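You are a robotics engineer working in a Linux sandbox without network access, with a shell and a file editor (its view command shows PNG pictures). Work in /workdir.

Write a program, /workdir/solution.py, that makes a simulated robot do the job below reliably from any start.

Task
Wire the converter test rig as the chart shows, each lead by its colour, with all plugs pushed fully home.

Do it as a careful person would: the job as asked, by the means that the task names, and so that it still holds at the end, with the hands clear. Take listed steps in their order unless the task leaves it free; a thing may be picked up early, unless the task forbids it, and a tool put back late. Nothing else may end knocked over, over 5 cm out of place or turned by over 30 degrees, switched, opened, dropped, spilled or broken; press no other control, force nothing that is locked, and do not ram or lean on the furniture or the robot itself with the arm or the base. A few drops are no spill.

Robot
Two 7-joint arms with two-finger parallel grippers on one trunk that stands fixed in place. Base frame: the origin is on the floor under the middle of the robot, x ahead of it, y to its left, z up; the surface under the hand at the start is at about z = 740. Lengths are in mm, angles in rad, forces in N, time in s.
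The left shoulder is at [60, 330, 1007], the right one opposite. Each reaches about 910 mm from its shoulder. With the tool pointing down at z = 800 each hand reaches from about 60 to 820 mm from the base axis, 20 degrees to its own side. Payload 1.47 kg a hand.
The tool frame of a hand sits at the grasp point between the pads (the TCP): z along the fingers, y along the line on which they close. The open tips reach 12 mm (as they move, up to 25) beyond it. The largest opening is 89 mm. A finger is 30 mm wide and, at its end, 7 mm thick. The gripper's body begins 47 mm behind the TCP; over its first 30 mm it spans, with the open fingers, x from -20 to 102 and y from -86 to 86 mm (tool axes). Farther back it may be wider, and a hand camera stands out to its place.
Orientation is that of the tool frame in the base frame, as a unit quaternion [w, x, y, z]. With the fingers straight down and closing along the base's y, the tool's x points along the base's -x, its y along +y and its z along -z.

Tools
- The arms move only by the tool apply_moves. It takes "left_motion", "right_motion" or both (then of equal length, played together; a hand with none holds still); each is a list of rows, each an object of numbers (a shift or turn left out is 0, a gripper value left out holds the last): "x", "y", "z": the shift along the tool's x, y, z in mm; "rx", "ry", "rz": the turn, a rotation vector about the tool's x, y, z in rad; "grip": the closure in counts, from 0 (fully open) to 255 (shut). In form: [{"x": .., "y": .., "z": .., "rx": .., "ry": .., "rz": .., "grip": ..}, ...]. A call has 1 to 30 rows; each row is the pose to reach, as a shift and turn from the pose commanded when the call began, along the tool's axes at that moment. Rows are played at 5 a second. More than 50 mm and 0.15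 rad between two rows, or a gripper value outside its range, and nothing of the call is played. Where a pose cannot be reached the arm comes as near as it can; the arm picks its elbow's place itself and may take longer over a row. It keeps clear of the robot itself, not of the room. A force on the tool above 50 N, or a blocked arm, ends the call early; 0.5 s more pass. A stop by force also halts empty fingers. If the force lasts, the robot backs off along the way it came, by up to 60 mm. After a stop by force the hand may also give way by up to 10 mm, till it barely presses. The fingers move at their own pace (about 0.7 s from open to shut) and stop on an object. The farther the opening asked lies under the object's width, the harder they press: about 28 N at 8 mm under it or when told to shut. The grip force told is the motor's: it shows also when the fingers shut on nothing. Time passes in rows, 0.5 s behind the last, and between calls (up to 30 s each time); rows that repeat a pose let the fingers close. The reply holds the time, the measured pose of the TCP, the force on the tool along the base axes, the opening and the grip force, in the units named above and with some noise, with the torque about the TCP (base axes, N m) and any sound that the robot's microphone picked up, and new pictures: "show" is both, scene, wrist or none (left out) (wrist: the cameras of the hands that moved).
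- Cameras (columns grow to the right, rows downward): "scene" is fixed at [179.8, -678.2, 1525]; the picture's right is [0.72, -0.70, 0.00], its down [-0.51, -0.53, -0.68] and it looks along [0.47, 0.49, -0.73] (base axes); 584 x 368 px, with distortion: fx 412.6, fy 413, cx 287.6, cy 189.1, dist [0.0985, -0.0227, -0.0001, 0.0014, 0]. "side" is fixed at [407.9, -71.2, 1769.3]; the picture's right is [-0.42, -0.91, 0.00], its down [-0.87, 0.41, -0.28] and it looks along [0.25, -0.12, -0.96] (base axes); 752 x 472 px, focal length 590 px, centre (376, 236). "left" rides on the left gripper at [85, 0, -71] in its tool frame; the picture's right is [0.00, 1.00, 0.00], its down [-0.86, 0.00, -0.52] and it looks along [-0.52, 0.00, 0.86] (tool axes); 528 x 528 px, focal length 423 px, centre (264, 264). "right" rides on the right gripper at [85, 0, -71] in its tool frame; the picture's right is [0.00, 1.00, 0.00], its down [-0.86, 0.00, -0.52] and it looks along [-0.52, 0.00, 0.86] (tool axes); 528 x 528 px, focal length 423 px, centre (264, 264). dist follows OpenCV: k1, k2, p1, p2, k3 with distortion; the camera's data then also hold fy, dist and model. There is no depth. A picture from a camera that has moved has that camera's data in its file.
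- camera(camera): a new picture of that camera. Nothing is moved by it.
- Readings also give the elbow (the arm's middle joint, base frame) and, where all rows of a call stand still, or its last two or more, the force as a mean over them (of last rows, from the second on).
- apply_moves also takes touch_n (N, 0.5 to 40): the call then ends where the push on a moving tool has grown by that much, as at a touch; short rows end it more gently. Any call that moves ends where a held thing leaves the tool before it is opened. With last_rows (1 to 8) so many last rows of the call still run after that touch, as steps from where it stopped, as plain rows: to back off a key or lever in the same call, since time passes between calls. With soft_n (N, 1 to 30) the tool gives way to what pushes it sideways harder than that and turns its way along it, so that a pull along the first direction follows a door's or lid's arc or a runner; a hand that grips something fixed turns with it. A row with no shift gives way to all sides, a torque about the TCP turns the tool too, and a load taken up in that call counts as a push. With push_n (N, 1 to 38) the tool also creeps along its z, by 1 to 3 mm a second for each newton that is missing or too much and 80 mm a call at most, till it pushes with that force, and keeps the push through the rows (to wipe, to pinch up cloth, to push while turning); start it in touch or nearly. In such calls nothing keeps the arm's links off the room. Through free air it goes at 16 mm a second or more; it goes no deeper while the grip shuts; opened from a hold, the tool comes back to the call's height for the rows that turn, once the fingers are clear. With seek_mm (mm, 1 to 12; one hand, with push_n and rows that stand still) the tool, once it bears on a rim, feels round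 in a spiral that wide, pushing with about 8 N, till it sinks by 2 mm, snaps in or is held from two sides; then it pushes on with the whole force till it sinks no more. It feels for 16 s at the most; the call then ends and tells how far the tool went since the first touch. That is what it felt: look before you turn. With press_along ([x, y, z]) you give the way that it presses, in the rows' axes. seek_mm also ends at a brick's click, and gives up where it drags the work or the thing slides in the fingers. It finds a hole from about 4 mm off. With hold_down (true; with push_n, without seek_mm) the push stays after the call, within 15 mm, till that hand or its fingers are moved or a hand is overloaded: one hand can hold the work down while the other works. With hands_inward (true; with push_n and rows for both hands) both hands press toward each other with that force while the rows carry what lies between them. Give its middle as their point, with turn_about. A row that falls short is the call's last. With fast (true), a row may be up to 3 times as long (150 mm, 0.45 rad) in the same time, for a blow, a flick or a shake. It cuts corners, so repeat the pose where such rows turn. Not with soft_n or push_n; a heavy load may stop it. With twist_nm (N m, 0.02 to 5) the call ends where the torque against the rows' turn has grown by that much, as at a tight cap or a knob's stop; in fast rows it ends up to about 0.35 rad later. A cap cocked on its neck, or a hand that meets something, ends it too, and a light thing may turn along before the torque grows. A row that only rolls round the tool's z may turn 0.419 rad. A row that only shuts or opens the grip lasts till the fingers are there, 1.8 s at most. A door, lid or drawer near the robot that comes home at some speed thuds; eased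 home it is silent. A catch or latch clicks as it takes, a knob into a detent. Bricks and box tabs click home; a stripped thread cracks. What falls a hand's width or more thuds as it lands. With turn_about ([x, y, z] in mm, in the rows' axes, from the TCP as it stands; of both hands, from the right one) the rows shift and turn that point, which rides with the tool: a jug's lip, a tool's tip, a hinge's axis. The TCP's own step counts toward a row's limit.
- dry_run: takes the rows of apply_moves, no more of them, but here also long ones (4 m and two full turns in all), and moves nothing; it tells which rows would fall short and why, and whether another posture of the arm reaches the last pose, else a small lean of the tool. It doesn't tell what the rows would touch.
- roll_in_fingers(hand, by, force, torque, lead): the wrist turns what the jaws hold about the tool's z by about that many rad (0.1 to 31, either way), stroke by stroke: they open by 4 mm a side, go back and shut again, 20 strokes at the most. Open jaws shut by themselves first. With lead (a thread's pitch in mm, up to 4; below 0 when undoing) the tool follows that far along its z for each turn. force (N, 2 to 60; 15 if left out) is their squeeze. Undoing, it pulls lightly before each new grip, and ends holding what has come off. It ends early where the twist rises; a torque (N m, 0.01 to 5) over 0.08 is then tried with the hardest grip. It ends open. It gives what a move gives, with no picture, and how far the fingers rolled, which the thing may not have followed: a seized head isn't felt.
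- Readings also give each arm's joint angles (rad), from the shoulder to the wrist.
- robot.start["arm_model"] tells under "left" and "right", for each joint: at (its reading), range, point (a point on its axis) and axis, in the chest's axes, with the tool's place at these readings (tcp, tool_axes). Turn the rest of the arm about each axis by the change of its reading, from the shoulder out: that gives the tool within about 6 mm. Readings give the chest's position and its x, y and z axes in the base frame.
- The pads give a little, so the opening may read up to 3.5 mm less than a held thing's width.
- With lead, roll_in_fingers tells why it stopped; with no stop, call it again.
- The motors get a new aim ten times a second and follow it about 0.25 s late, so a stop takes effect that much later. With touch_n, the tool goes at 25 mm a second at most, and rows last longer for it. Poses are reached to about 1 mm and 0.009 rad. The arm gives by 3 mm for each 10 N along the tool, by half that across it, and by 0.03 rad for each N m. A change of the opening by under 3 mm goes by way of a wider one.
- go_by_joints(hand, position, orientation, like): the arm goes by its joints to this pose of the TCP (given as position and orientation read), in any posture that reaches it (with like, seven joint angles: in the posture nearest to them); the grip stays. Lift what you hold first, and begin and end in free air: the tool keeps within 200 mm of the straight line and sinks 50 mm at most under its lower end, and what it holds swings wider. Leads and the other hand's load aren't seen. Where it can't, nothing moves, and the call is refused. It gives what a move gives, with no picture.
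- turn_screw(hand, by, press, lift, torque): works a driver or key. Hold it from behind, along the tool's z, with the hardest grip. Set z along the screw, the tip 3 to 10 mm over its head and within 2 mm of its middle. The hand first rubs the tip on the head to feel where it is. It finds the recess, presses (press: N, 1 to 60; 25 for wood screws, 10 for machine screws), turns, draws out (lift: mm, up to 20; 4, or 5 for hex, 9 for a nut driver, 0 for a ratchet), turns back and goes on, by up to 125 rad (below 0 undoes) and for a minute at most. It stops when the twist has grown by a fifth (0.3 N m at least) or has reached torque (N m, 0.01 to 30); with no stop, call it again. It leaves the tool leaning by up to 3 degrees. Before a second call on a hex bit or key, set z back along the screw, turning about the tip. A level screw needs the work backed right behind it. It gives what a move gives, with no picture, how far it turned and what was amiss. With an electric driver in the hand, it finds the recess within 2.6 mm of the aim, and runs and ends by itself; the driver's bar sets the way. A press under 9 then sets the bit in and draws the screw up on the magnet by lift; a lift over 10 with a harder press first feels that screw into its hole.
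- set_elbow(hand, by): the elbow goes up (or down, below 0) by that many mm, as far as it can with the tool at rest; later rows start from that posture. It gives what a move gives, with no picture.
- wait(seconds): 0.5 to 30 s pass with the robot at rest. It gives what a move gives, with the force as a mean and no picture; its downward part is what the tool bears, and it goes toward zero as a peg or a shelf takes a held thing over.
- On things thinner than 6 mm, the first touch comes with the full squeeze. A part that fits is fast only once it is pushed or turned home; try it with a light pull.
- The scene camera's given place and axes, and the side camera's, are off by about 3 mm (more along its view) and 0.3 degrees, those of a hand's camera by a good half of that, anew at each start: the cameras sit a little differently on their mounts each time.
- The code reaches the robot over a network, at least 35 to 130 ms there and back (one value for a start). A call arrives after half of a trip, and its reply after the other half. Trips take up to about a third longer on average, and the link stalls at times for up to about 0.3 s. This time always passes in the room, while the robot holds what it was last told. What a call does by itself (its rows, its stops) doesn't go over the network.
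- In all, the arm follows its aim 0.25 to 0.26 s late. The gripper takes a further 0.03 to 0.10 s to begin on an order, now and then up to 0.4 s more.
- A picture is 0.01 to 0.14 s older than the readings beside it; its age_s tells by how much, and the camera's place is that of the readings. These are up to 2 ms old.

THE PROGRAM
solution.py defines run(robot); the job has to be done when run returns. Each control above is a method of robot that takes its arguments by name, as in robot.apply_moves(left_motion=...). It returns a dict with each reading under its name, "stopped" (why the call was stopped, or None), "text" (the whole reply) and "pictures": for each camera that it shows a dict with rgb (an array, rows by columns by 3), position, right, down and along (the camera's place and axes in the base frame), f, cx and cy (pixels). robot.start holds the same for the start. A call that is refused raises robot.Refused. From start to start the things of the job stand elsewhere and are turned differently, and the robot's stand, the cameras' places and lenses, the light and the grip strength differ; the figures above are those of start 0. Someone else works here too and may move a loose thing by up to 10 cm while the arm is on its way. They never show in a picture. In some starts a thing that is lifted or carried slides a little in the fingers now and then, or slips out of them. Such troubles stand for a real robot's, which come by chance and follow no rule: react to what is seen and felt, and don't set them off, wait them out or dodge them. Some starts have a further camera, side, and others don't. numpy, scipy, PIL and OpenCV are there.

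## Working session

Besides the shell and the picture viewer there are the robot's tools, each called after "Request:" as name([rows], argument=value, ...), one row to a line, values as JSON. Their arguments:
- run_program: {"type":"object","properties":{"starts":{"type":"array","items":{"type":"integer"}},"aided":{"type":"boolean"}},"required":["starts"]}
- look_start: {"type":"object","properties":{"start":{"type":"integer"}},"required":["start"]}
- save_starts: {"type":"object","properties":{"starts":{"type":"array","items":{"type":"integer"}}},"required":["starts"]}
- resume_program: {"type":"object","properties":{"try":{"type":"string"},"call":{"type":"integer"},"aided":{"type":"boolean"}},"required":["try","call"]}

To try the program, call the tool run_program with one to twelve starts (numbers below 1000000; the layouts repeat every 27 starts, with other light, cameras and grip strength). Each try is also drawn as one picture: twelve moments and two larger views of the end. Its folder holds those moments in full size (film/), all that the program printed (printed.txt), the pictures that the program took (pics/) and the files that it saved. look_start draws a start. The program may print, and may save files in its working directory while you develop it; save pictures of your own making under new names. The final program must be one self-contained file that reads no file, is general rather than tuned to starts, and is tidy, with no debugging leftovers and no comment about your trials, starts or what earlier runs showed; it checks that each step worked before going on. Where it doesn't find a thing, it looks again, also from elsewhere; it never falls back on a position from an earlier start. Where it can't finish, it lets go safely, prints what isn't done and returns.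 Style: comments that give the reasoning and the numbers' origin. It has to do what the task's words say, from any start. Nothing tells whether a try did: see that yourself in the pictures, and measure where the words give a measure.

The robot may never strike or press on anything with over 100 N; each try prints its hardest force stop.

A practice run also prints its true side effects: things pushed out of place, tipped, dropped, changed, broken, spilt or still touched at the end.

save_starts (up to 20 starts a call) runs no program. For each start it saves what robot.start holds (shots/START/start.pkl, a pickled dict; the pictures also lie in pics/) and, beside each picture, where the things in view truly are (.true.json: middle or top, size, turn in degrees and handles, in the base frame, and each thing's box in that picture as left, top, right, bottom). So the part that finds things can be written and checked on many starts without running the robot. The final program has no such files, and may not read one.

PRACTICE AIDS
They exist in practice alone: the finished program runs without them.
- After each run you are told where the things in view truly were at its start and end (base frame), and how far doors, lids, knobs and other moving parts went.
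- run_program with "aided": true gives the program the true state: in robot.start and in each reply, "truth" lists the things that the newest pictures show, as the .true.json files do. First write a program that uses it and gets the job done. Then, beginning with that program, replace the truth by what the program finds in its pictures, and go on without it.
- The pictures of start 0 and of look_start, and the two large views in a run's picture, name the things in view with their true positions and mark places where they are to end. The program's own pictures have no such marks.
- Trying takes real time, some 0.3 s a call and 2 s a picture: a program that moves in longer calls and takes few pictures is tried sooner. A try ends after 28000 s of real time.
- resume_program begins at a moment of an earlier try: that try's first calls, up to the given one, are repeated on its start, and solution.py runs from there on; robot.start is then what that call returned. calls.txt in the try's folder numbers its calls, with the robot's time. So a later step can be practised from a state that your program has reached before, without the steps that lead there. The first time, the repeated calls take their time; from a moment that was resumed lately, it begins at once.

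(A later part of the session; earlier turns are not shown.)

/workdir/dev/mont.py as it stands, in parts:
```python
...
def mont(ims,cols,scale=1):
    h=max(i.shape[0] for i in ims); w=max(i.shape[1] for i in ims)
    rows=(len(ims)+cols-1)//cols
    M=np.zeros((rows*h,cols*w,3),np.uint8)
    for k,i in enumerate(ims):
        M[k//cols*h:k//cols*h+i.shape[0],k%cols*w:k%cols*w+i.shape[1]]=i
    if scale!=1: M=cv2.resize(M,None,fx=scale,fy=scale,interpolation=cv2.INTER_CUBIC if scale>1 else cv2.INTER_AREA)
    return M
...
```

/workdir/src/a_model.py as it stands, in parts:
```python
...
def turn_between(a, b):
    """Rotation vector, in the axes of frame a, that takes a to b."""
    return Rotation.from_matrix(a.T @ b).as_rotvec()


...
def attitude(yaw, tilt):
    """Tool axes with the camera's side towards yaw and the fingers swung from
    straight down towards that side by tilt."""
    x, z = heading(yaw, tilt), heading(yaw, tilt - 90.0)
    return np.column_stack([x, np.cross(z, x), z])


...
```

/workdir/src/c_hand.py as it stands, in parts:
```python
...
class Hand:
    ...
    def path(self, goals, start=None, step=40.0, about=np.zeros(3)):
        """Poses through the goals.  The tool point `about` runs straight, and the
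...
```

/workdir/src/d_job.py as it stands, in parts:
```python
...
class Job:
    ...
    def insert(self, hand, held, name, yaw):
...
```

```bash
cd /workdir && cat src/c_hand.py src/d_job.py; cat dev/build.sh dev/mont.py dev/show.py dev/truth.py
```

```text
# ---------------------------------------------------------------------------
# Moving
# ---------------------------------------------------------------------------
class Trouble(Exception):
    """A step did not work; the message says what was seen or felt."""


class Arm:
    """The arm's kinematics, only to tell which poses it reaches with room to spare."""

    def __init__(self, start, side):
        model = start["arm_model"][side]
        chest, origin = np.array(start["chest axes"], float).T, np.array(start["chest position"], float)
        self.at = np.array(model["at"])
        self.low, self.high = (np.array(model["range"]) + (0.1, -0.1)).T
        self.low[3] = 0.7  # the elbow is straight at 0.4, where the arm can no longer give
        self.points = np.array(model["point"]) @ chest.T + origin
        self.axes = unit(np.array(model["axis"]) @ chest.T)
        self.tcp = chest @ model["tcp"] + origin
        self.tool = Rotation.from_matrix(chest @ np.array(model["tool_axes"]).T).as_matrix()
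        self.shoulder = self.points[0]

    def forward(self, angles):
        turns = turn(self.axes * (angles - self.at)[:, None])
        axes, shift, points, lines = np.eye(3), np.zeros(3), [], []
        for point, axis, step in zip(self.points, self.axes, turns):
            points.append(axes @ point + shift)
            lines.append(axes @ axis)
            shift = shift + axes @ (point - step @ point)
            axes = axes @ step
        return axes @ self.tcp + shift, axes @ self.tool, np.array(points), np.array(lines)

    def roll(self, place, axes):
        """The hand's yaw against the arm's bearing; the last joint follows it."""
        return wrap(bearing(axes[:, 1]) + 90 - bearing(place - self.shoulder))

    def solve(self, place, axes):
        """Joint angles for a pose with the elbow up, or None."""
        sign, outward = np.sign(self.axes[0, 2]), unit((place - self.shoulder) * (1, 1, 0))
        angles = np.array([sign * np.radians(bearing(outward)), 0.5, 0, 2.0, 0,
                           0.7 - 1.7 * (axes[:, 2] @ outward), -sign * np.radians(self.roll(place, axes))])
        for _ in range(30):
            angles = np.clip(angles, self.low, self.high)
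            tcp, tool, points, lines = self.forward(angles)
            error = np.append((place - tcp) / 200, tool @ turn_between(tool, axes))
            if np.linalg.norm(error) < 3e-3:
                return angles
            jacobian = np.vstack([np.cross(lines, tcp - points).T / 200, lines.T])
            for _ in range(2):  # again without the joints that press on a limit
                step = jacobian.T @ np.linalg.solve(jacobian @ jacobian.T + 1e-3 * np.eye(6), error)
                jacobian[:, ((angles >= self.high) & (step > 0)) | ((angles <= self.low) & (step < 0))] = 0
            angles = angles + step * min(1.0, 0.4 / max(np.abs(step).max(), 1e-9))
        return None


class Hand:
    """One hand, moved in base coordinates.

    Rows count from the commanded pose, which is not reported, and each call ends
    about 0.5 mm off it at random.  So the commanded pose is carried along here
    and only drawn gently towards the readings."""

    def __init__(self, job, side):
        self.job, self.robot, self.side = job, job.robot, side
        self.arm = Arm(job.robot.start, side)
        self.place, self.axes = self.measured()

    def reading(self, name):
        return self.job.readings[f"{self.side}_{name}"]

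    def measured(self):
        w, x, y, z = self.reading("orientation")
        return np.array(self.reading("position"), float), Rotation.from_quat([x, y, z, w]).as_matrix()

    def rows(self, poses):
        return [dict(zip(("x", "y", "z", "rx", "ry", "rz"), map(float, np.append(
            self.axes.T @ (place - self.place), turn_between(self.axes, axes))))) for place, axes in poses]

    def play(self, poses, opening=None, **options):
        """One call.  Returns why it stopped, or None."""
        rows = self.rows(poses)
        if opening is not None:
            for row in rows:
                row["grip"] = int(round(255 * (1 - opening / 89.0)))
        reply = self.job.readings = self.robot.apply_moves(**{f"{self.side}_motion": rows}, **options)
        (place, axes), (true_place, true_axes) = poses[-1], self.measured()
        shift, twist = true_place - place, turn_between(axes, true_axes)
        if reply["stopped"] or "push_n" in options or np.linalg.norm(shift) > 5 or np.linalg.norm(twist) > 0.03:
            self.place, self.axes = true_place, true_axes
        else:
            self.place, self.axes = place + 0.3 * shift, axes @ turn(0.3 * twist)
        return reply["stopped"]

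    def path(self, goals, start=None, step=40.0, about=np.zeros(3)):
        """Poses through the goals.  The tool point `about` runs straight, and the
        hand yaws the way round that keeps the last joint off its ends."""
        poses, (place, axes) = [], start or (self.place, self.axes)
        for goal, goal_axes in goals:
            yaw = np.radians(self.arm.roll(goal, goal_axes) - self.arm.roll(place, axes) + wrap(
                bearing(goal - self.arm.shoulder) - bearing(place - self.arm.shoulder)))
            rest = turn_between(axes, turn(-yaw * UP) @ goal_axes)
            a, b = place + axes @ about, goal + goal_axes @ about
            angle = np.hypot(yaw, np.linalg.norm(rest))
            count = int(np.ceil(max((np.linalg.norm(b - a) + angle * np.linalg.norm(about)) / step,
                                    angle / 0.11, 1)))  # a row may turn 0.15 rad
            for t in np.arange(1, count + 1) / count:
                between = turn(t * yaw * UP) @ axes @ turn(t * rest)
                poses.append((a + t * (b - a) - between @ about, between))
            place, axes = goal, goal_axes
        return poses

    def follow(self, poses, opening=None, **options):
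        """Move through free air; raises Trouble if the hand does not arrive."""
        for first in range(0, len(poses), 30):
            stopped = self.play(poses[first:first + 30], opening, **options)
            if stopped:
                raise Trouble(f"the {self.side} hand was stopped on its way: {stopped}")
        place, axes = self.measured()
        if np.linalg.norm(place - poses[-1][0]) > 5 or np.linalg.norm(turn_between(axes, poses[-1][1])) > 0.04:
            raise Trouble(f"the {self.side} hand fell short of its aim")

    def move(self, *goals, step=40.0, opening=None, **options):
        self.follow(self.path(goals, step=step), opening, **options)

    def feel(self, shift, force, step=2.0):
        """Creep along shift until the push has grown by force; True at a touch."""
        poses = self.path([(self.place + shift, self.axes)], step=max(step, np.linalg.norm(shift) / 29))
        return bool(self.play(poses, touch_n=force))

    def open_to(self, opening):
        self.play([(self.place, self.axes)] * 2, opening)
        return self.reading("width")

    def would_reach(self, poses):
        """Ask the robot's own planner, which knows its posture and the other arm."""
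        picks = np.unique(np.linspace(0, len(poses) - 1, 30).round().astype(int))
        try:
            reply = self.robot.dry_run(**{f"{self.side}_motion": self.rows([poses[k] for k in picks])})
        except self.robot.Refused:  # too long to be asked in one go; the moves check themselves
            return True
        return "would fall short" not in reply["text"]

    def swing_to(self, place, axes):
        """Go by the joints, high in free air, into the plain elbow-up posture."""
        x, y, z, w = Rotation.from_matrix(axes).as_quat()
        self.job.readings = self.robot.go_by_joints(
            hand=self.side, position=[float(v) for v in place], orientation=[float(v) for v in (w, x, y, z)],
            like=[float(v) for v in self.arm.solve(place, axes)])
        self.place, self.axes = self.measured()


def hand_points(opening):
    """Points about 12 mm apart on the outside of the hand: (pads, all the rest)."""
    def skin(low, high):
        sides = [np.linspace(a, b, int(np.ceil((b - a) / 12)) + 1) for a, b in zip(low, high)]
        points = np.array(np.meshgrid(*sides)).reshape(3, -1).T
        return points[box_distance(points, low, high) > -1e-6]

    boxes = finger_boxes(opening)
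    pads, rest = boxes[::5], [b for k, b in enumerate(boxes) if k % 5] + list(HAND_BOXES)
    return np.vstack([skin(*b) for b in pads]), np.vstack([skin(*b) for b in rest])


def hand_distance(place, axes, opening, points):
    """Distance from the hand to the nearest of some points in the room."""
    if not len(points):
        return np.inf
    local = (points - place) @ axes
    return min(box_distance(local, *box).min() for box in finger_boxes(opening) + list(HAND_BOXES))


def held_plug(lean, bite):
    """The plug in the tool frame when its pin leans from -x towards the fingers'
    direction by lean and its axis lies `bite` inside the pads' outermost corner.
    The shoulder stands 3.5 mm proud of the pads, so that it meets the panel first."""
    sin, cos = np.sin(np.radians(lean)), np.cos(np.radians(lean))
    axis, outward = np.array([-cos, 0, sin]), np.array([sin, 0, cos])
    along = PAD_HALF * cos + PAD_END * max(sin, 0) + 3.5 - SHOULDER
    return Plug(along * axis + (PAD_HALF * abs(sin) + PAD_END * cos - bite) * outward, axis)


def pose_for(held, middle, axis, across):
    """Tool pose that puts a held plug at middle and along axis, with the fingers
    closing as nearly as possible along `across`."""
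    def frame(a, b):
        b = unit(b - a * (a @ b))
        return np.column_stack([a, b, np.cross(a, b)])

    axes = frame(axis, across) @ frame(held.axis, np.array([0.0, 1.0, 0.0])).T
    return middle - axes @ held.middle, axes


def upright_pose(held, tip, yaw):
    """Tool pose with the plug upright, its tip at `tip`, the fingers pointing towards yaw."""
    return pose_for(held, tip + PIN_TIP * UP, -UP, heading(yaw - 90))


# ---------------------------------------------------------------------------
# The job
# ---------------------------------------------------------------------------
WIRING = {"yellow": ("AMMETER COM", "CONVERTER IN +"), "green": ("LOAD 1", "CONVERTER OUT +"),
          "black": ("SUPPLY -", "CONVERTER IN -"), "red": ("SUPPLY +", "AMMETER A"),
          "blue": ("LOAD 2", "CONVERTER OUT -")}
PICK_OPENING, RELEASE_OPENING = 26.0, 24.0
CRUISE = 215.0
PADS, HULL = hand_points(PICK_OPENING)


class Grasp:
    def __init__(self, hand, held, place, axes, flat, cost):
        self.hand, self.held, self.place, self.axes, self.flat, self.cost = hand, held, place, axes, flat, cost


class Job:
    def __init__(self, robot):
        self.robot, self.readings = robot, robot.start
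        self.hands = {side: Hand(self, side) for side in ("left", "right")}
        self.rig = None
        self.mounts = {side: np.zeros(6) for side in self.hands}
        self.whites = {side: np.full(3, 135.0, np.float32) for side in self.hands}
        self.sightings = []
        self.calibrated = set()
        self.plugged = {}
        self.loose = {colour: [] for colour in WIRING}
        self.active = None

    # --- looking ---
    def snap(self, hand):
        picture = self.robot.camera(camera=hand.side)["pictures"][hand.side]
        view = View(picture, hand.side, hand.reading("width"), self.mounts[hand.side])
        if self.rig:
            self.whites[hand.side] = view.balance(self.rig, self.whites[hand.side])
        return view

    def learn(self, view):
        found = {}
        for name in SOCKETS:
            if name not in self.plugged:
                middle = find_ring(view, self.rig, name)
                if middle is not None:
                    found[name] = middle
        if found:
            self.sightings.append((view, np.array([SOCKETS[n] for n in found], float), view.project(list(found.values()))))
            self.adjust()
        return found

    def adjust(self):
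        def misfit(x):
            rig, errors = Rig(x[:3], x[3]), []
            for view, sockets, pixels in self.sightings:
                view.remount(x[4:10] if view.camera == "left" else x[10:])
                errors.append((view.project(rig.to_base(sockets)) - pixels).ravel() / 0.4)
            spread = np.tile([1.8] * 3 + [0.003] * 3, 2)
            return np.concatenate(errors + [x[4:] / spread, [(x[2] - BOARD_HEIGHT) / 10]])

        start = np.r_[self.rig.origin, self.rig.yaw, self.mounts["left"], self.mounts["right"]]
        x = least_squares(misfit, start, loss="soft_l1", x_scale=[1, 1, 1, 0.3] + [1, 1, 1, 0.003, 0.003, 0.003] * 2).x
        self.misfit = np.sqrt(np.mean(misfit(x) ** 2)) * 0.4
        self.rig, self.mounts = Rig(x[:3], x[3]), {"left": x[4:10], "right": x[10:]}

    def park(self, hand):
        sign = 1 if hand.side == "left" else -1
        place = np.array([400.0, 0, 1040]) + (0, hand.arm.shoulder[1] + sign * 130, 0)
        axes = attitude(bearing(place - hand.arm.shoulder), 0)
        if hand.place[2] < BOARD_HEIGHT + CRUISE:
            hand.move((np.append(hand.place[:2], BOARD_HEIGHT + CRUISE + 20), hand.axes))
        if abs(hand.arm.roll(hand.place, hand.axes)) > 120 and self.rig is None:
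            hand.swing_to(place, axes)
        else:
            hand.move((place, axes))

    def use(self, hand):
        if self.active not in (None, hand):
            self.park(self.active)
        self.active = hand

    def route(self, hand, place, axes):
        level = max(BOARD_HEIGHT + CRUISE, min(hand.place[2], place[2]))
        goals = [(place, axes)]
        if np.linalg.norm((place - hand.place)[:2]) > 25 or np.linalg.norm(turn_between(hand.axes, axes)) > 0.3:
            if place[2] < level:
                goals.insert(0, (np.append(place[:2], level), axes))
            if hand.place[2] < level:
                goals.insert(0, (np.append(hand.place[:2], level), hand.axes))
        return hand.path(goals)

    def travel(self, hand, place, axes, opening=None):
        self.use(hand)
        hand.follow(self.route(hand, place, axes), opening)

    def look(self, hand, target, distance=300.0, aside=0.0, tilts=(20, 31, 45, 60), swing=0.0):
        yaw = bearing(target - hand.arm.shoulder) + swing
        for tilt in tilts:
            axes = attitude(yaw, tilt)
            sight = unit(axes @ (CAMERA_AXES[2] - 0.1 * CAMERA_AXES[1]))
            place = target - distance * sight - axes @ CAMERA_PLACE + aside * axes[:, 1]
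            place[2] = max(place[2], BOARD_HEIGHT + 170)
            if hand.arm.solve(place, axes) is not None:
                self.travel(hand, place, axes, 89.0)
                return self.snap(hand)
        raise Trouble(f"the {hand.side} hand cannot look at {np.round(target)}")

    def locate_rig(self):
        fixed = [View(self.robot.camera(camera=name)["pictures"][name], name)
                 for name in self.robot.start["pictures"] if name not in self.hands]
        score, rough = find_rig_roughly(fixed)
        hand = self.hands["right"]
        view = self.look(hand, rough.to_base((25, 0, 50)), 340, tilts=(31, 45, 60))
        count, rig = align_rings(view, rough)
        print("rough", round(score, 2), rough.origin, rough.yaw, count, rig.origin, rig.yaw)
        self.rig = rig
        self.whites[hand.side] = view.balance(rig, self.whites[hand.side])
        self.learn(view)

    def calibrate(self, hand):
        if hand.side in self.calibrated:
            return
        y = 100 if hand.side == "left" else -50
        for target, distance, tilts, swing in (((0, y, 50), 200, (70,), 20), ((0, y + 50, 50), 250, (31, 45, 60), -60),
                                               ((0, y, 50), 250, (20, 31, 45, 60), 60)):
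            try:
                found = self.learn(self.look(hand, self.rig.to_base(target), distance, tilts=tilts, swing=swing))
                print("calib", len(found), self.rig.origin, round(self.rig.yaw, 2), self.mounts[hand.side] * [1, 1, 1, 1e3, 1e3, 1e3], round(self.misfit, 2))
            except Trouble as trouble:
                print(trouble)
        self.calibrated.add(hand.side)

    def nearest_hand(self, point):
        return min(self.hands.values(), key=lambda hand: np.linalg.norm(point - hand.arm.shoulder))

    def survey(self):
        for y in (-300, 0, 300):
            target = self.rig.to_base((-70, y, 0))
            view = self.look(self.nearest_hand(target), target, 380, tilts=(31, 45, 60))
            self.learn(view)
            for colour in WIRING:
                for plug in find_plugs([view], colour, self.rig):
                    if plug.score > 0.88 and all(np.linalg.norm(plug.middle - p.middle) > 15 for p in self.loose[colour]):
                        self.loose[colour].append(plug)
        print("survey", {c: len(p) for c, p in self.loose.items()})

    def inspect(self, colour, target):
        hand = self.nearest_hand(target)
        if self.active and np.linalg.norm(target - self.active.arm.shoulder) < 700:
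            hand = self.active
        self.calibrate(hand)
        views = [self.look(hand, target, 280, aside) for aside in (-45, 45)]
        for view in views:
            self.learn(view)
        plugs = [refine_plug(views, colour, p) for p in find_plugs(views, colour, self.rig)]
        plugs = [p for p in plugs if all(np.linalg.norm(p.middle - self.rig.socket(n) - SHOULDER * UP) > 15 for n in self.plugged)]
        return plugs, views

    # --- planning ---
    def standing_points(self):
        points = [self.rig.socket(name) + h * UP for name in self.plugged for h in range(0, 45, 6)]
        return np.array(points).reshape(-1, 3)

    def clearance(self, place, axes, opening=PICK_OPENING):
        return min(self.rig.distance(place + HULL @ axes.T).min(),
                   hand_distance(place, axes, opening, self.standing_points()) - BODY_RADIUS)

    def insertion_yaws(self, hand, held, name):
        options = []
        socket = self.rig.socket(name)
        for yaw in range(-50, 51, 10):
            place, axes = upright_pose(held, socket - PIN_LENGTH * UP, self.rig.yaw + yaw)
            room = self.clearance(place, axes)
            if room > 4 and all(hand.arm.solve(place + h * UP, axes) is not None for h in (0, 90)):
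                natural = abs(wrap(self.rig.yaw + yaw - bearing(socket - hand.arm.shoulder)))
                options.append((max(0, 12 - room) + abs(yaw) / 20 + natural / 40, self.rig.yaw + yaw))
        return sorted(options)

    def grasps(self, plug, hands, leans, others):
        rise = np.degrees(np.arcsin(-plug.axis[2]))
        flat = abs(rise) < 5 and abs(plug.middle[2] - self.rig.origin[2] - BODY_RADIUS) < 2.5
        if flat:
            plug = Plug(np.append(plug.middle[:2], self.rig.origin[2] + BODY_RADIUS), plug.axis * (1, 1, 0))
        spines = np.array([p.spine() for p in others]).reshape(-1, 3)
        for lean, cost in leans:
            for roll in (0, -20, 20):
                held = held_plug(lean, 5.3)
                across = turn(plug.axis * np.radians(roll)) @ heading(bearing(-plug.axis) - 90)
                place, axes = pose_for(held, plug.middle, plug.axis, across)
                room = self.clearance(place, axes)
                if room < 3 or self.rig.distance(place + PADS @ axes.T).min() < -0.5:
                    continue
                crowd = max(0, 3 + BODY_RADIUS - hand_distance(place, axes, PICK_OPENING, spines))
                for hand in hands:
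                    if all(hand.arm.solve(place + h * UP, axes) is not None for h in (0, 100)):
                        yield Grasp(hand, held, place, axes, flat and not roll,
                                    cost + abs(roll) / 5 + max(0, 8 - room) + 2 * crowd + (hand is not self.active))

    def plan(self, plug, name):
        others = [p for plugs in self.loose.values() for p in plugs if np.linalg.norm(p.middle - plug.middle) > 10]
        plans = []
        for grasp in self.grasps(plug, self.hands.values(), ((15, 0), (20, 2), (10, 2), (28, 5)), others):
            yaws = self.insertion_yaws(grasp.hand, grasp.held, name)
            if yaws:
                plans.append((grasp.cost + yaws[0][0], grasp, yaws[0][1]))
        return sorted(plans, key=lambda p: p[0])

    # --- doing ---
    def pick(self, grasp, colour, plug, views):
        hand = grasp.hand
        self.use(hand)
        self.calibrate(hand)
        self.travel(hand, grasp.place + 45 * UP, grasp.axes, 60.0)
        view = self.snap(hand)
        score = plug_scores([view], colour, self.rig, plug.middle[None], plug.axis[None])[0]
        better = refine_plug(views + [view], colour, plug)
        print("   pre score", round(score, 2), "shift", better.middle - plug.middle, better.axis - plug.axis)
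        hand.move((grasp.place + 20 * UP, grasp.axes), opening=PICK_OPENING)
        hand.move((grasp.place + 7 * UP, grasp.axes))
        if grasp.flat:
            touched = hand.feel(-11 * UP, 3)
            print("   touch", touched, hand.measured()[0] - grasp.place)
            hand.move((np.append(grasp.place[:2], hand.place[2] + 0.7), grasp.axes))
        else:
            hand.feel(-7 * UP, 3)
        width = hand.open_to(0)
        held = plug.seen_from(*hand.measured())
        print("   width", width, "held", held.middle, held.axis, "planned", grasp.held.middle)
        held = Plug(held.middle * (1, 0, 1), held.axis * (1, 0, 1))
        self.snap(hand)
        hand.move((hand.place + 40 * UP, hand.axes), step=15)
        self.snap(hand)
        return held

    def carry(self, hand, held, name, yaw):
        tip, socket = held.at(PIN_TIP), self.rig.socket(name)
        for height in range(35, 130, 10):
            level = socket[2] + height
            now = hand.place + hand.axes @ tip
            front = socket + height * UP - 60 * heading(yaw)
            goals = [(hand.place + max(0, level - 25 - now[2]) * UP, hand.axes),
                     upright_pose(held, front, yaw), upright_pose(held, socket + height * UP, yaw)]
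            poses = hand.path(goals, step=20, about=tip)
            if all(self.clearance(p, a, 12) > 8 and self.rig.distance(held.moved(p, a).spine()).min() > 14 for p, a in poses[2:]):
                break
        print("   carry height", height, hand.would_reach(poses))
        hand.follow(poses)
        if height > 35:
            hand.move(upright_pose(held, socket + 35 * UP, yaw), step=15)

    def insert(self, hand, held, name, yaw):
        view = self.snap(hand)
        ring = find_ring(view, self.rig, name)
        socket = self.rig.socket(name)
        print("   ring", None if ring is None else ring - socket, "width", hand.reading("width"))
        tip = held.at(PIN_TIP)
        hand.move(upright_pose(held, socket + 5 * UP, yaw), step=15)
        self.snap(hand)
        touched = hand.feel(-12 * UP, 3)
        place, axes = hand.measured()
        print("   touch", touched, place + axes @ tip - socket)
        self.snap(hand)
        stopped = hand.play([(hand.place, hand.axes)] * 3, push_n=20, seek_mm=5, press_along=[float(v) for v in held.axis])
        place, axes = hand.measured()
        print("   seek", place + axes @ tip - socket, self.readings.get("heard"), hand.reading("mean force"), stopped[30:90] if stopped else None)
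        self.snap(hand)
        hand.open_to(RELEASE_OPENING)
        self.snap(hand)
        back = hand.place - 45 * hand.axes[:, 2]
        hand.move((back, hand.axes), step=15)
        self.snap(hand)
        hand.move((back - 40 * heading(yaw) + 30 * UP, hand.axes), step=20)

    def wire(self, colour, name):
        socket = self.rig.socket(name)
        target = np.mean([p.middle for p in self.loose[colour]], axis=0)
        plugs, views = self.inspect(colour, target)
        print(colour, name, [(self.rig.to_rig(p.middle), round(bearing(p.axis) - self.rig.yaw), round(p.axis[2], 2), round(p.score, 2)) for p in plugs])
        plugs = plugs[:2 - list(self.plugged.values()).count(colour)]
        self.loose[colour] = plugs
        plug = min(plugs, key=lambda p: np.linalg.norm(p.middle - socket))
        plans = self.plan(plug, name)
        if not plans:
            raise Trouble("no plan")
        cost, grasp, yaw = plans[0]
        print("   plan", grasp.hand.side, round(cost, 1), "lean", round(np.degrees(np.arcsin(grasp.held.axis[2]))), "yaw", round(yaw - self.rig.yaw), grasp.flat)
        held = self.pick(grasp, colour, plug, views)
        self.loose[colour].remove(plug)
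        self.carry(grasp.hand, held, name, yaw)
        self.insert(grasp.hand, held, name, yaw)
        self.plugged[name] = colour

    def do(self):
        for hand in self.hands.values():
            self.park(hand)
        self.locate_rig()
        self.calibrate(self.hands["right"])
        self.survey()
        for colour, names in WIRING.items():
            for name in names:
                self.wire(colour, name)
            self.look(self.hands["right"], self.rig.to_base((0, 0, 50)), 380, tilts=(60,))
        self.park(self.active)


def run(robot):
    np.set_printoptions(precision=1, suppress=True, linewidth=200, legacy="1.25")
    Job(robot).do()
cd /workdir; cat src/a_model.py src/b_vision.py src/c_hand.py src/d_job.py $@ > solution.py; python3 -m py_compile solution.py
import pickle,sys,numpy as np,cv2
def mont(ims,cols,scale=1):
    h=max(i.shape[0] for i in ims); w=max(i.shape[1] for i in ims)
    rows=(len(ims)+cols-1)//cols
    M=np.zeros((rows*h,cols*w,3),np.uint8)
    for k,i in enumerate(ims):
        M[k//cols*h:k//cols*h+i.shape[0],k%cols*w:k%cols*w+i.shape[1]]=i
    if scale!=1: M=cv2.resize(M,None,fx=scale,fy=scale,interpolation=cv2.INTER_CUBIC if scale>1 else cv2.INTER_AREA)
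    return M
if __name__=='__main__':
    cam=sys.argv[1]; ims=[]
    for s in sys.argv[4:]:
        d=pickle.load(open(f'shots/{s}/start.pkl','rb'))
        if cam not in d['pictures']: continue
        im=d['pictures'][cam]['rgb'][:,:,::-1].copy()
        cv2.putText(im,s,(5,20),0,0.7,(0,0,255),2); ims.append(im)
    cv2.imwrite(sys.argv[2],mont(ims,int(sys.argv[3])))
import pickle,sys,cv2
sys.path.insert(0,'dev')
from mont import mont
L=pickle.load(open(sys.argv[1]+'/log.pkl','rb'))
cols=int(sys.argv[2]); sc=float(sys.argv[3])
idx=[int(a) for a in sys.argv[4:]] or range(len(L))
ims=[]
for i in idx:
    im=L[i]['rgb'][:,:,::-1].copy(); cv2.putText(im,f"{i} {L[i]['tag']}",(5,20),0,0.7,(0,0,255),2); ims.append(im)
cv2.imwrite('dev/m1.png',mont(ims,cols,sc))
import pickle,json,glob,numpy as np
def load(s):
    d=pickle.load(open(f'/workdir/shots/{s}/start.pkl','rb')); th={}
    for f in glob.glob(f'/workdir/shots/{s}/pics/*.true.json'):
        for t in json.load(open(f))['things']: th[(t['name'],tuple(t['centre']))]=t
    pl=[(t['name'].split()[0],np.array(t['centre'])) for t in th.values() if 'plug' in t['name']]
    m=lambda c:np.mean([p for n,p in pl if n==c],0)
    v=m('red')-m('green'); yaw=np.arctan2(v[1],v[0])-np.pi/2
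    R=np.array([[np.cos(yaw),-np.sin(yaw),0],[np.sin(yaw),np.cos(yaw),0],[0,0,1]])
    o=(m('red')+m('green'))/2+R@[79.5+25,0,-6]
    return d,[(n,p,R@([0,1,0] if n=='yellow' else [-1,0,0])) for n,p in pl],o,yaw,R
```

Request:
run_program(starts=[0])

```text
start 0: the program crashed; ended at 163 s after 110 calls; force stops 0; side effects: none; picture: runs/006_start0/film.png
truly, at the start (base frame, mm): red patch lead middle [672.0, 57.0, 751.0]; red banana plug middle [579.0, 36.0, 754.0], turned -93.0 degrees; red banana plug middle [578.0, 76.0, 754.0], turned 91.0 degrees; yellow patch lead middle [560.0, -188.0, 751.0]; yellow banana plug middle [539.0, -95.0, 754.0], turned 177.0 degrees; yellow banana plug middle [579.0, -95.0, 754.0], turned 4.0 degrees; black patch lead middle [671.0, 142.0, 750.0]; black banana plug middle [558.0, 121.0, 754.0], turned -90.0 degrees; black banana plug middle [558.0, 161.0, 754.0], turned 91.0 degrees; green patch lead middle [677.0, -463.0, 751.0]; green banana plug middle [583.0, -484.0, 754.0], turned -96.0 degrees; green banana plug middle [583.0, -444.0, 754.0], turned 96.0 degrees; blue patch lead middle [683.0, -548.0, 751.0]; blue banana plug middle [584.0, -569.0, 754.0], turned -91.0 degrees; blue banana plug middle [584.0, -529.0, 754.0], turned -90.0 degrees; test rig kit board middle [660.0, -203.0, 744.0], turned -89.0 degrees
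truly, at the end (base frame, mm): red patch lead middle [672.0, 57.0, 751.0]; red banana plug middle [579.0, 36.0, 754.0], turned -92.0 degrees; red banana plug middle [578.0, 76.0, 754.0], turned 91.0 degrees; yellow patch lead middle [748.0, -180.0, 882.0]; yellow banana plug middle [740.0, -228.0, 809.0], turned 60.0 degrees; yellow banana plug middle [685.0, -170.0, 811.0], turned -4.0 degrees; black patch lead middle [671.0, 142.0, 750.0]; black banana plug middle [558.0, 121.0, 754.0], turned 103.0 degrees; black banana plug middle [557.0, 161.0, 754.0], turned 91.0 degrees; green patch lead middle [694.0, -405.0, 793.0]; green banana plug middle [589.0, -477.0, 754.0], turned 120.0 degrees; green banana plug middle [687.0, -336.0, 800.0], turned 15.0 degrees; blue patch lead middle [683.0, -548.0, 751.0]; blue banana plug middle [584.0, -569.0, 754.0], turned 92.0 degrees; blue banana plug middle [584.0, -529.0, 754.0], turned -91.0 degrees; test rig kit board middle [660.0, -203.0, 744.0], turned -89.0 degrees
,  13.9]), 96, -0.01, 0.7)]
   plan right 0.6 lean 15 yaw 0 True
   pre score 0.95 shift [0.  0.1 0.5] [0. 0. 0.]
   touch True [ 1.  -0.7 -1.4]
   width 12.1 held [-7.7 -0.9 25. ] [-0.9  0.   0.3] planned [-7.6  0.  25.9]
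   carry height 35 True
   ring [ 0.1 -0.1  0. ] width 12.1
   touch True [ 0.1  0.1 -0.7]
   seek [  3.7  -0.7 -19.6] snap [0.12, -0.33, 8.38]  the arm was blocked (forearm on something outside); the com
yellow CONVERTER IN + [(array([-117.8,   90.3,    5.3]), 130, -0.12, 0.99)]
   plan right 1.6 lean 15 yaw 20 False
   pre score 0.92 shift [0.  0.2 1.3] [-0.  0.  0.]
   width 12.6 held [-7.7 -0.5 26. ] [-1.   0.   0.3] planned [-7.6  0.  25.9]
   carry height 35 True
   ring None width 12.6
   touch True [ 1.2  0.1 -0.7]
   seek [  4.1   0.5 -16. ] None [-0.03, -0.37, 8.28]  it sank and bears again, or is held from two sides; the com
green LOAD 1 [(array([-104.5, -280.2,    5.1]), -180, 0.0, 1.0), (array([-104.6, -240.1,    5.1]), -180, 0.02, 1.0)]
   plan right 1.1 lean 15 yaw 10 True
   pre score 0.94 shift [-0.1  0.1  0.4] [ 0.   0.  -0.1]
   touch True [ 0.2 -0.3 -1.3]
   width 12.4 held [-7.2  0.4 26.4] [-1.  -0.   0.2] planned [-7.6  0.  25.9]
   carry height 35 True
   ring None width 12.4
   touch False [ 0.6 -0.1 -5.7]
   seek [  3.1   0.4 -18. ] snap [-0.84, -1.56, 8.17]  it sank and bears again, or is held from two sides; the com
green CONVERTER OUT + [(array([ -99.1, -273.6,    3.5]), -151, -0.04, 1.0)]
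   plan right 4.7 lean 20 yaw -20 True
Traceback (most recent call last):
  File "solution.py", line 1069, in run
    Job(robot).do()
    ~~~~~~~~~~~~~^^
  File "solution.py", line 1062, in do
    self.wire(colour, name)
    ~~~~~~~~~^^^^^^^^^^^^^^
  File "solution.py", line 1048, in wire
    held = self.pick(grasp, colour, plug, views)
  File "solution.py", line 974, in pick
    self.travel(hand, grasp.place + 45 * UP, grasp.axes, 60.0)
    ~~~~~~~~~~~^^^^^^^^^^^^^^^^^^^^^^^^^^^^^^^^^^^^^^^^^^^^^^^
  File "solution.py", line 855, in travel
    hand.follow(self.route(hand, place, axes), opening)
    ~~~~~~~~~~~^^^^^^^^^^^^^^^^^^^^^^^^^^^^^^^^^^^^^^^^
  File "solution.py", line 686, in follow
    raise Trouble(f"the {self.side} hand fell short of its aim")
<run_path>.Trouble: the right hand fell short of its aim
```

View /workdir/runs/006_start0/film.png

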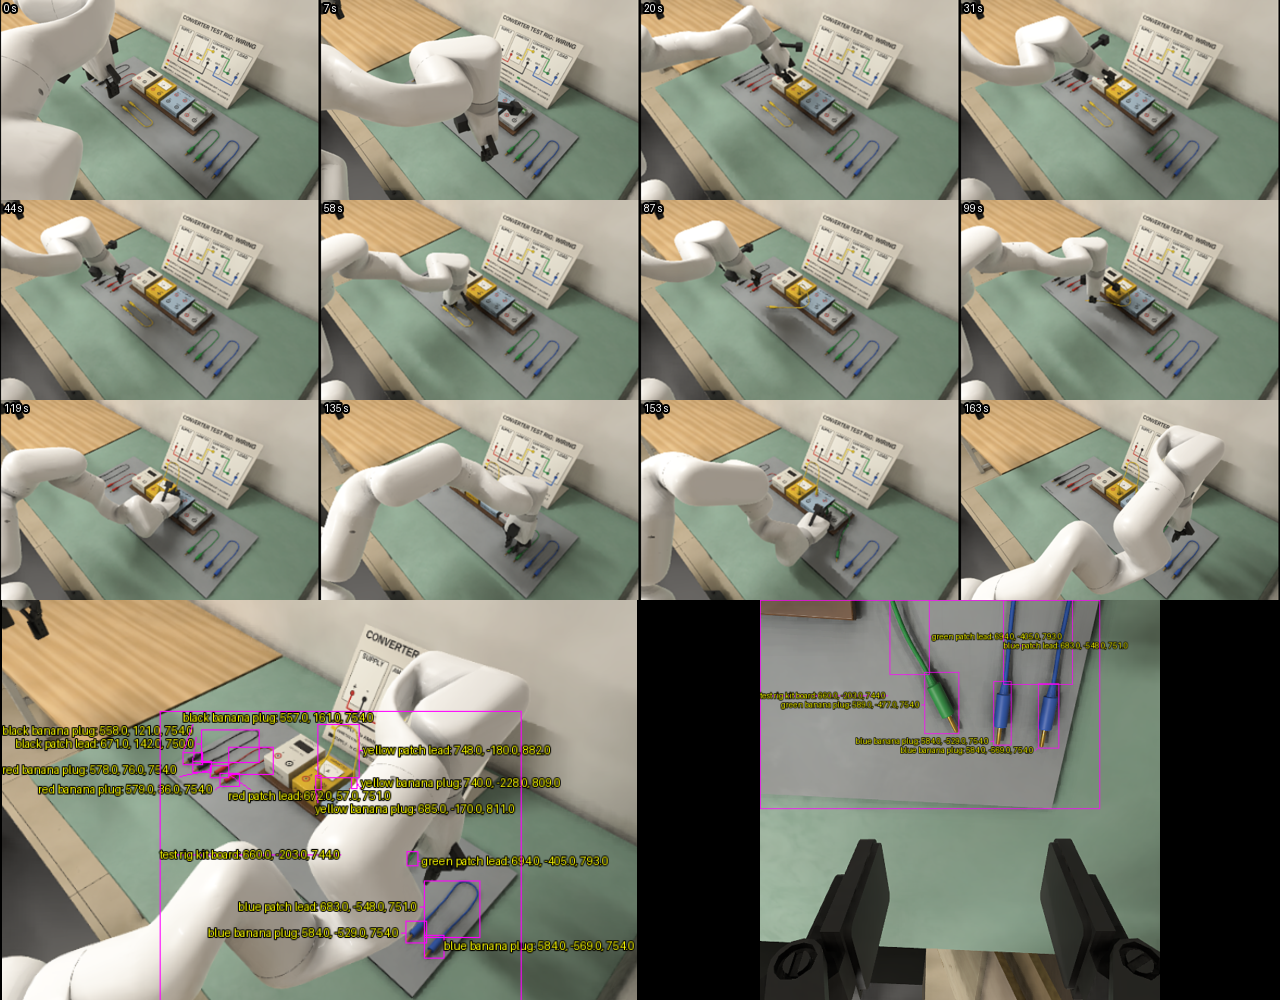

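```bash
cd /workdir/runs/006_start0 && head -c 2000 printed.txt; ls; ls pics | grep png | tr '\n' ' '; sed -n 1,200p calls.txt | cut -c1-150 | sed -n 20,60p
```

```text
rough 0.77 [ 680. -200.  748.] 0.0 10 [ 684.5 -205.5  748. ] 0.5
calib 8 [ 685.7 -203.9  748.9] 0.71 [-0.2 -0.8 -0.3 -1.1  0.5 -0.3] 0.05
calib 8 [ 685.1 -202.4  748.2] 0.72 [-1.8 -0.2  0.4 -2.   0.4 -0.2] 0.08
calib 7 [ 685.1 -202.5  748.3] 0.69 [-1.8 -0.5  0.2 -1.3  0.3 -0.5] 0.08
survey {'yellow': 2, 'green': 2, 'black': 2, 'red': 2, 'blue': 2}
yellow AMMETER COM [(array([-144.6,  109.1,    5.9]), 91, -0.1, 1.0), (array([-104.8,  108.9,    5.8]), 90, -0.06, 1.0), (array([-34.8, 181.1,  13.9]), 96, -0.01, 0.7)]
   plan right 0.6 lean 15 yaw 0 True
   pre score 0.95 shift [0.  0.1 0.5] [0. 0. 0.]
   touch True [ 1.  -0.7 -1.4]
   width 12.1 held [-7.7 -0.9 25. ] [-0.9  0.   0.3] planned [-7.6  0.  25.9]
   carry height 35 True
   ring [ 0.1 -0.1  0. ] width 12.1
   touch True [ 0.1  0.1 -0.7]
   seek [  3.7  -0.7 -19.6] snap [0.12, -0.33, 8.38]  the arm was blocked (forearm on something outside); the com
yellow CONVERTER IN + [(array([-117.8,   90.3,    5.3]), 130, -0.12, 0.99)]
   plan right 1.6 lean 15 yaw 20 False
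   pre score 0.92 shift [0.  0.2 1.3] [-0.  0.  0.]
   width 12.6 held [-7.7 -0.5 26. ] [-1.   0.   0.3] planned [-7.6  0.  25.9]
   carry height 35 True
   ring None width 12.6
   touch True [ 1.2  0.1 -0.7]
   seek [  4.1   0.5 -16. ] None [-0.03, -0.37, 8.28]  it sank and bears again, or is held from two sides; the com
green LOAD 1 [(array([-104.5, -280.2,    5.1]), -180, 0.0, 1.0), (array([-104.6, -240.1,    5.1]), -180, 0.02, 1.0)]
   plan right 1.1 lean 15 yaw 10 True
   pre score 0.94 shift [-0.1  0.1  0.4] [ 0.   0.  -0.1]
   touch True [ 0.2 -0.3 -1.3]
   width 12.4 held [-7.2  0.4 26.4] [-1.  -0.   0.2] planned [-7.6  0.  25.9]
   carry height 35 True
   ring None width 12.4
   touch False [ 0.6 -0.1 -5.7]
   seek [  3.1   0.4 -18. ] snap [-0.84, -1.56, 8.17]  it sank and bears again, or is held from two sides; the com
green CONVERTER OUT + [(array([ -99.1, -273.6,    3.5]), -151, -0.04, 1.0)]
   plan right 4.7 lean 20 yaw -20 True
Traceback calls.txt
film
film.png
pics
printed.txt
solution.py
000_left.png 000_right.png 000_scene.png 000_side.png 004_scene.png 005_side.png 007_right.png 010_right.png 013_right.png 016_right.png 018_right.png 021_right.png 025_left.png 029_right.png 031_right.png 034_right.png 041_right.png 043_right.png 047_right.png 049_right.png 051_right.png 054_right.png 056_right.png 058_right.png 062_right.png 064_right.png 067_right.png 072_right.png 075_right.png 079_right.png 081_right.png 083_right.png 086_right.png 088_right.png 090_right.png 093_right.png 096_right.png 098_right.png 100_right.png 107_right.png 109_right.png 113_right.png 115_right.png 117_right.png 119_right.png 122_right.png 124_right.png 127_right.png 129_right.png 20 41.0 s apply_moves
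21 44.0 s apply_moves
22 44.0 s camera
23 45.7 s apply_moves
24 45.8 s camera
25 51.9 s apply_moves
26 51.9 s camera
27 52.8 s apply_moves
28 53.5 s apply_moves
29 55.6 s apply_moves
30 56.3 s apply_moves
31 57.6 s apply_moves
32 57.7 s camera
33 58.9 s apply_moves
34 58.9 s camera
35 59.0 s dry_run
36 64.5 s apply_moves
37 64.6 s camera
38 65.6 s apply_moves
39 65.6 s camera
40 67.2 s apply_moves
41 67.2 s camera
42 79.1 s apply_moves
43 79.2 s camera
44 80.3 s apply_moves
45 80.4 s camera
46 81.9 s apply_moves
47 82.0 s camera
48 83.1 s apply_moves
49 86.7 s apply_moves
50 86.7 s camera
51 88.3 s apply_moves
52 88.3 s camera
53 93.1 s apply_moves
54 93.1 s camera
55 94.1 s apply_moves
56 94.8 s apply_moves
57 96.2 s apply_moves
58 97.5 s apply_moves
59 97.6 s camera
60 98.7 s apply_moves
```

```bash
cd /workdir && cat > dev/pics.py <<'E'
import sys,cv2,glob
sys.path.insert(0,'/workdir/dev')
from mont import mont
run=sys.argv[1]; cols=int(sys.argv[2]); sc=float(sys.argv[3]); args=sys.argv[4:]
crop=None
if args and args[0].startswith('c='): crop=[int(v) for v in args[0][2:].split(',')]; args=args[1:]
ims=[]
for a in args:
    r=run
    if ':' in a: r,a=a.split(':')
    f=sorted(glob.glob(f'/workdir/runs/{r}*/pics/{int(a):03d}_*.png'))[0]
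    im=cv2.imread(f)
    if crop: im=im[crop[1]:crop[3],crop[0]:crop[2]]
    im=cv2.resize(im,None,fx=sc,fy=sc,interpolation=cv2.INTER_CUBIC if sc>1 else cv2.INTER_AREA)
    cv2.putText(im,a,(5,20),0,0.6,(0,0,255),2); ims.append(im)
cv2.imwrite('/workdir/dev/m1.png',mont(ims,cols))
E
python3 dev/pics.py 006 5 0.6 47 49 51 54 58 79 81 83 86 90 113 115 117 119 124; ls runs/006_start0/film
```

```text
00_0s.png
01_7s.png
02_20s.png
03_31s.png
04_44s.png
05_58s.png
06_87s.png
07_99s.png
08_119s.png
09_135s.png
10_153s.png
11_163s.png
```

View /workdir/dev/m1.png

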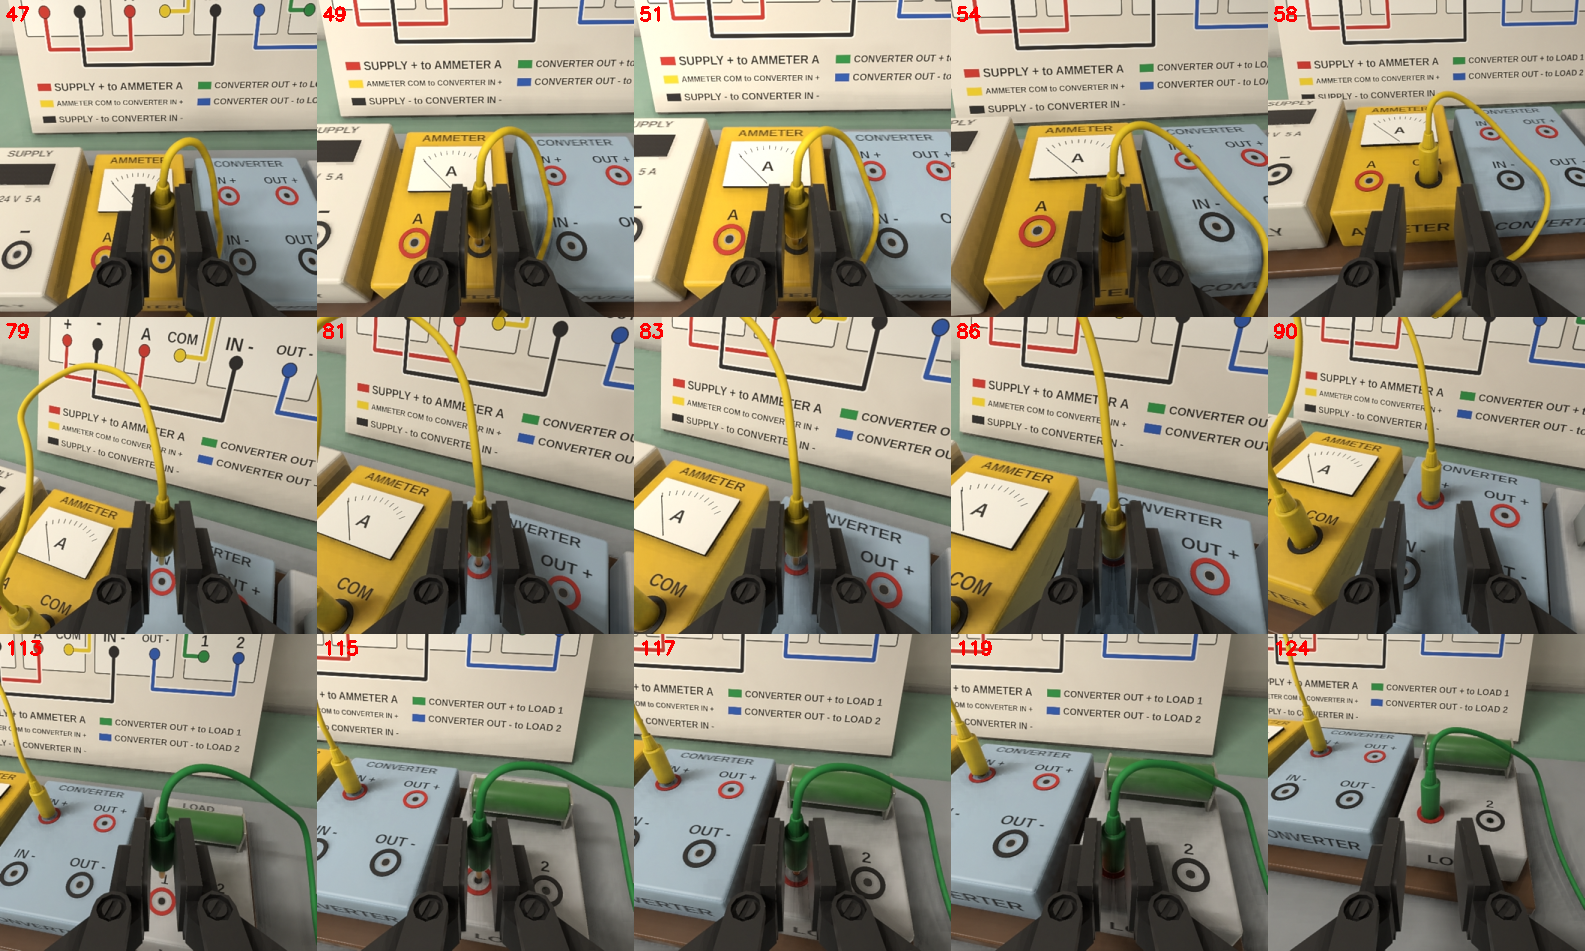

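```bash
cd /workdir && cat > dev/e4.py <<'E'

def run(robot):
    np.set_printoptions(precision=2, suppress=True, linewidth=200, legacy="1.25")
    import pickle
    st=robot.start
    print({k:v for k,v in st.items() if k not in('pictures','text','arm_model')})
    print(st['text'][:900])
    print('arm_model' in st)
    robot.camera(camera='scene'); robot.camera(camera='side')
    w,x,y,z=st['left_orientation']; R=Rotation.from_quat([x,y,z,w]).as_matrix(); p=np.array(st['left_position'])
    def go(goal,G):
        nonlocal p,R
        rv=turn_between(R,G); n=int(max(np.linalg.norm(goal-p)/40,np.linalg.norm(rv)/0.11))+1
        rows=[dict(zip(("x","y","z","rx","ry","rz"),map(float,np.append(R.T@(goal-p),rv)*k/n))) for k in range(1,n+1)]
        r=robot.apply_moves(left_motion=rows[:30],show='wrist'); 
        w,x,y,z=r['left_orientation']; R=Rotation.from_quat([x,y,z,w]).as_matrix(); p=np.array(r['left_position'])
        print(p,r['stopped'])
    go(np.array([420,300,950.]),attitude(-90,20))
    go(np.array([420,150,830.]),attitude(-90,85))
E
sh dev/build.sh dev/e4.py
```

```text
(no output)
```

Request:
resume_program(try="006_start0", call=42)

```text
start 0: the program ran to its end; ended at 87 s after 4 calls; force stops 0; side effects: rig yellow b is still touched; picture: runs/007_start0/film.png
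truly, at the start (base frame, mm): red patch lead middle [672.0, 57.0, 751.0]; red banana plug middle [579.0, 36.0, 754.0], turned -93.0 degrees; red banana plug middle [578.0, 76.0, 754.0], turned 91.0 degrees; yellow patch lead middle [560.0, -188.0, 751.0]; yellow banana plug middle [539.0, -95.0, 754.0], turned 177.0 degrees; yellow banana plug middle [579.0, -95.0, 754.0], turned 4.0 degrees; black patch lead middle [671.0, 142.0, 750.0]; black banana plug middle [558.0, 121.0, 754.0], turned -90.0 degrees; black banana plug middle [558.0, 161.0, 754.0], turned 91.0 degrees; green patch lead middle [677.0, -463.0, 751.0]; green banana plug middle [583.0, -484.0, 754.0], turned -96.0 degrees; green banana plug middle [583.0, -444.0, 754.0], turned 96.0 degrees; blue patch lead middle [683.0, -548.0, 751.0]; blue banana plug middle [584.0, -569.0, 754.0], turned -91.0 degrees; blue banana plug middle [584.0, -529.0, 754.0], turned -90.0 degrees; test rig kit board middle [660.0, -203.0, 744.0], turned -89.0 degrees
truly, at the end (base frame, mm): red patch lead middle [672.0, 57.0, 751.0]; red banana plug middle [579.0, 36.0, 754.0], turned 145.0 degrees; red banana plug middle [578.0, 76.0, 754.0], turned 91.0 degrees; yellow patch lead middle [654.0, -198.0, 801.0]; yellow banana plug middle [567.0, -114.0, 755.0], turned 37.0 degrees; yellow banana plug middle [686.0, -170.0, 811.0], turned -4.0 degrees; black patch lead middle [671.0, 142.0, 750.0]; black banana plug middle [558.0, 121.0, 754.0], turned -90.0 degrees; black banana plug middle [558.0, 161.0, 754.0], turned 91.0 degrees; green patch lead middle [677.0, -463.0, 751.0]; green banana plug middle [583.0, -484.0, 754.0], turned 96.0 degrees; green banana plug middle [583.0, -444.0, 754.0], turned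 92.0 degrees; blue patch lead middle [683.0, -548.0, 751.0]; blue banana plug middle [584.0, -569.0, 754.0], turned -92.0 degrees; blue banana plug middle [584.0, -529.0, 754.0], turned -91.0 degrees; converter test rig middle [720.0, -203.0, 783.0], turned -89.0 degrees
{'stopped': 'stopped in row 3 (right hand): the arm was blocked (forearm on something outside); the commanded pose is now the measured one', 'time_s': 79.1, 'left_position': [399.0, 459.1, 1040.1], 'left_orientation': [0.0, 0.984, 0.179, 0.0], 'left_ft_force': [-0.6, 0.3, -0.6], 'left_mean force': [0.0, 0.05, 0.04], 'left_ft_torque': [0.01, 0.01, 0.0], 'left_width': 88.6, 'left_grip_force': 0.1, 'left_joint angles': [-0.325, -0.396, -0.033, 2.22, -0.012, 1.318, 0.009], 'left_elbow': [-2.2, 310.7, 1295.9], 'right_position': [661.9, -168.5, 820.7], 'right_orientation': [0.02, 0.771, -0.02, 0.636], 'right_ft_force': [0.5, -2.0, -2.0], 'right_mean force': [0.14, -0.32, 8.37], 'right_ft_torque': [0.0, 0.03, -0.02], 'right_width': 12.4, 'right_grip_force': 28.2, 'right_joint angles': [1.742, 2.037, -1.346, 1.953, 2.958, 0.274, -0.904], 'right_elbow': [70.0, -66.7, 862.7], "right joints allow a turn about the tool's z of": [4.014, -2.094], 'the right tool went since the first touch': [-1.6, 1.2, -21.7], 'the right forearm leant on something, up to 24 N': '', 'chest position': [-0.2, 0.1, 1007.0], 'chest axes': [[1.0, 0.0, 0.0], [0.0, 1.0, 0.0], [0.0, 0.0, 1.0]], 'heard': 'snap', 'stops so far': 1, 'stopped in row 3 (right hand)': 'the arm was blocked (forearm on something outside); the commanded pose is now the measured one'}
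time_s: 79.1
left_position: [399.0, 459.1, 1040.1]
left_orientation: [0.0, 0.984, 0.179, 0.0]
left_ft_force: [-0.6, 0.3, -0.6]
left_mean force: [0.0, 0.05, 0.04]
left_ft_torque: [0.01, 0.01, 0.0]
left_width: 88.6
left_grip_force: 0.1
left_joint angles: [-0.325, -0.396, -0.033, 2.22, -0.012, 1.318, 0.009]
left_elbow: [-2.2, 310.7, 1295.9]
right_position: [661.9, -168.5, 820.7]
right_orientation: [0.02, 0.771, -0.02, 0.636]
right_ft_force: [0.5, -2.0, -2.0]
right_mean force: [0.14, -0.32, 8.37]
right_ft_torque: [0.0, 0.03, -0.02]
right_width: 12.4
right_grip_force: 28.2
right_joint angles: [1.742, 2.037, -1.346, 1.953, 2.958, 0.274, -0.904]
right_elbow: [70.0, -66.7, 862.7]
right joints allow a turn about the tool's z of: [4.014, -2.094]
the right tool went since the first touch: [-1.6, 1.2, -21.7]
the right forearm leant on something, up to 24 N
chest position: [-0.2, 0.1, 1007.0]
chest a
True
[418.8 299.5 949.8] None
[421.  151.8 831. ] None
```

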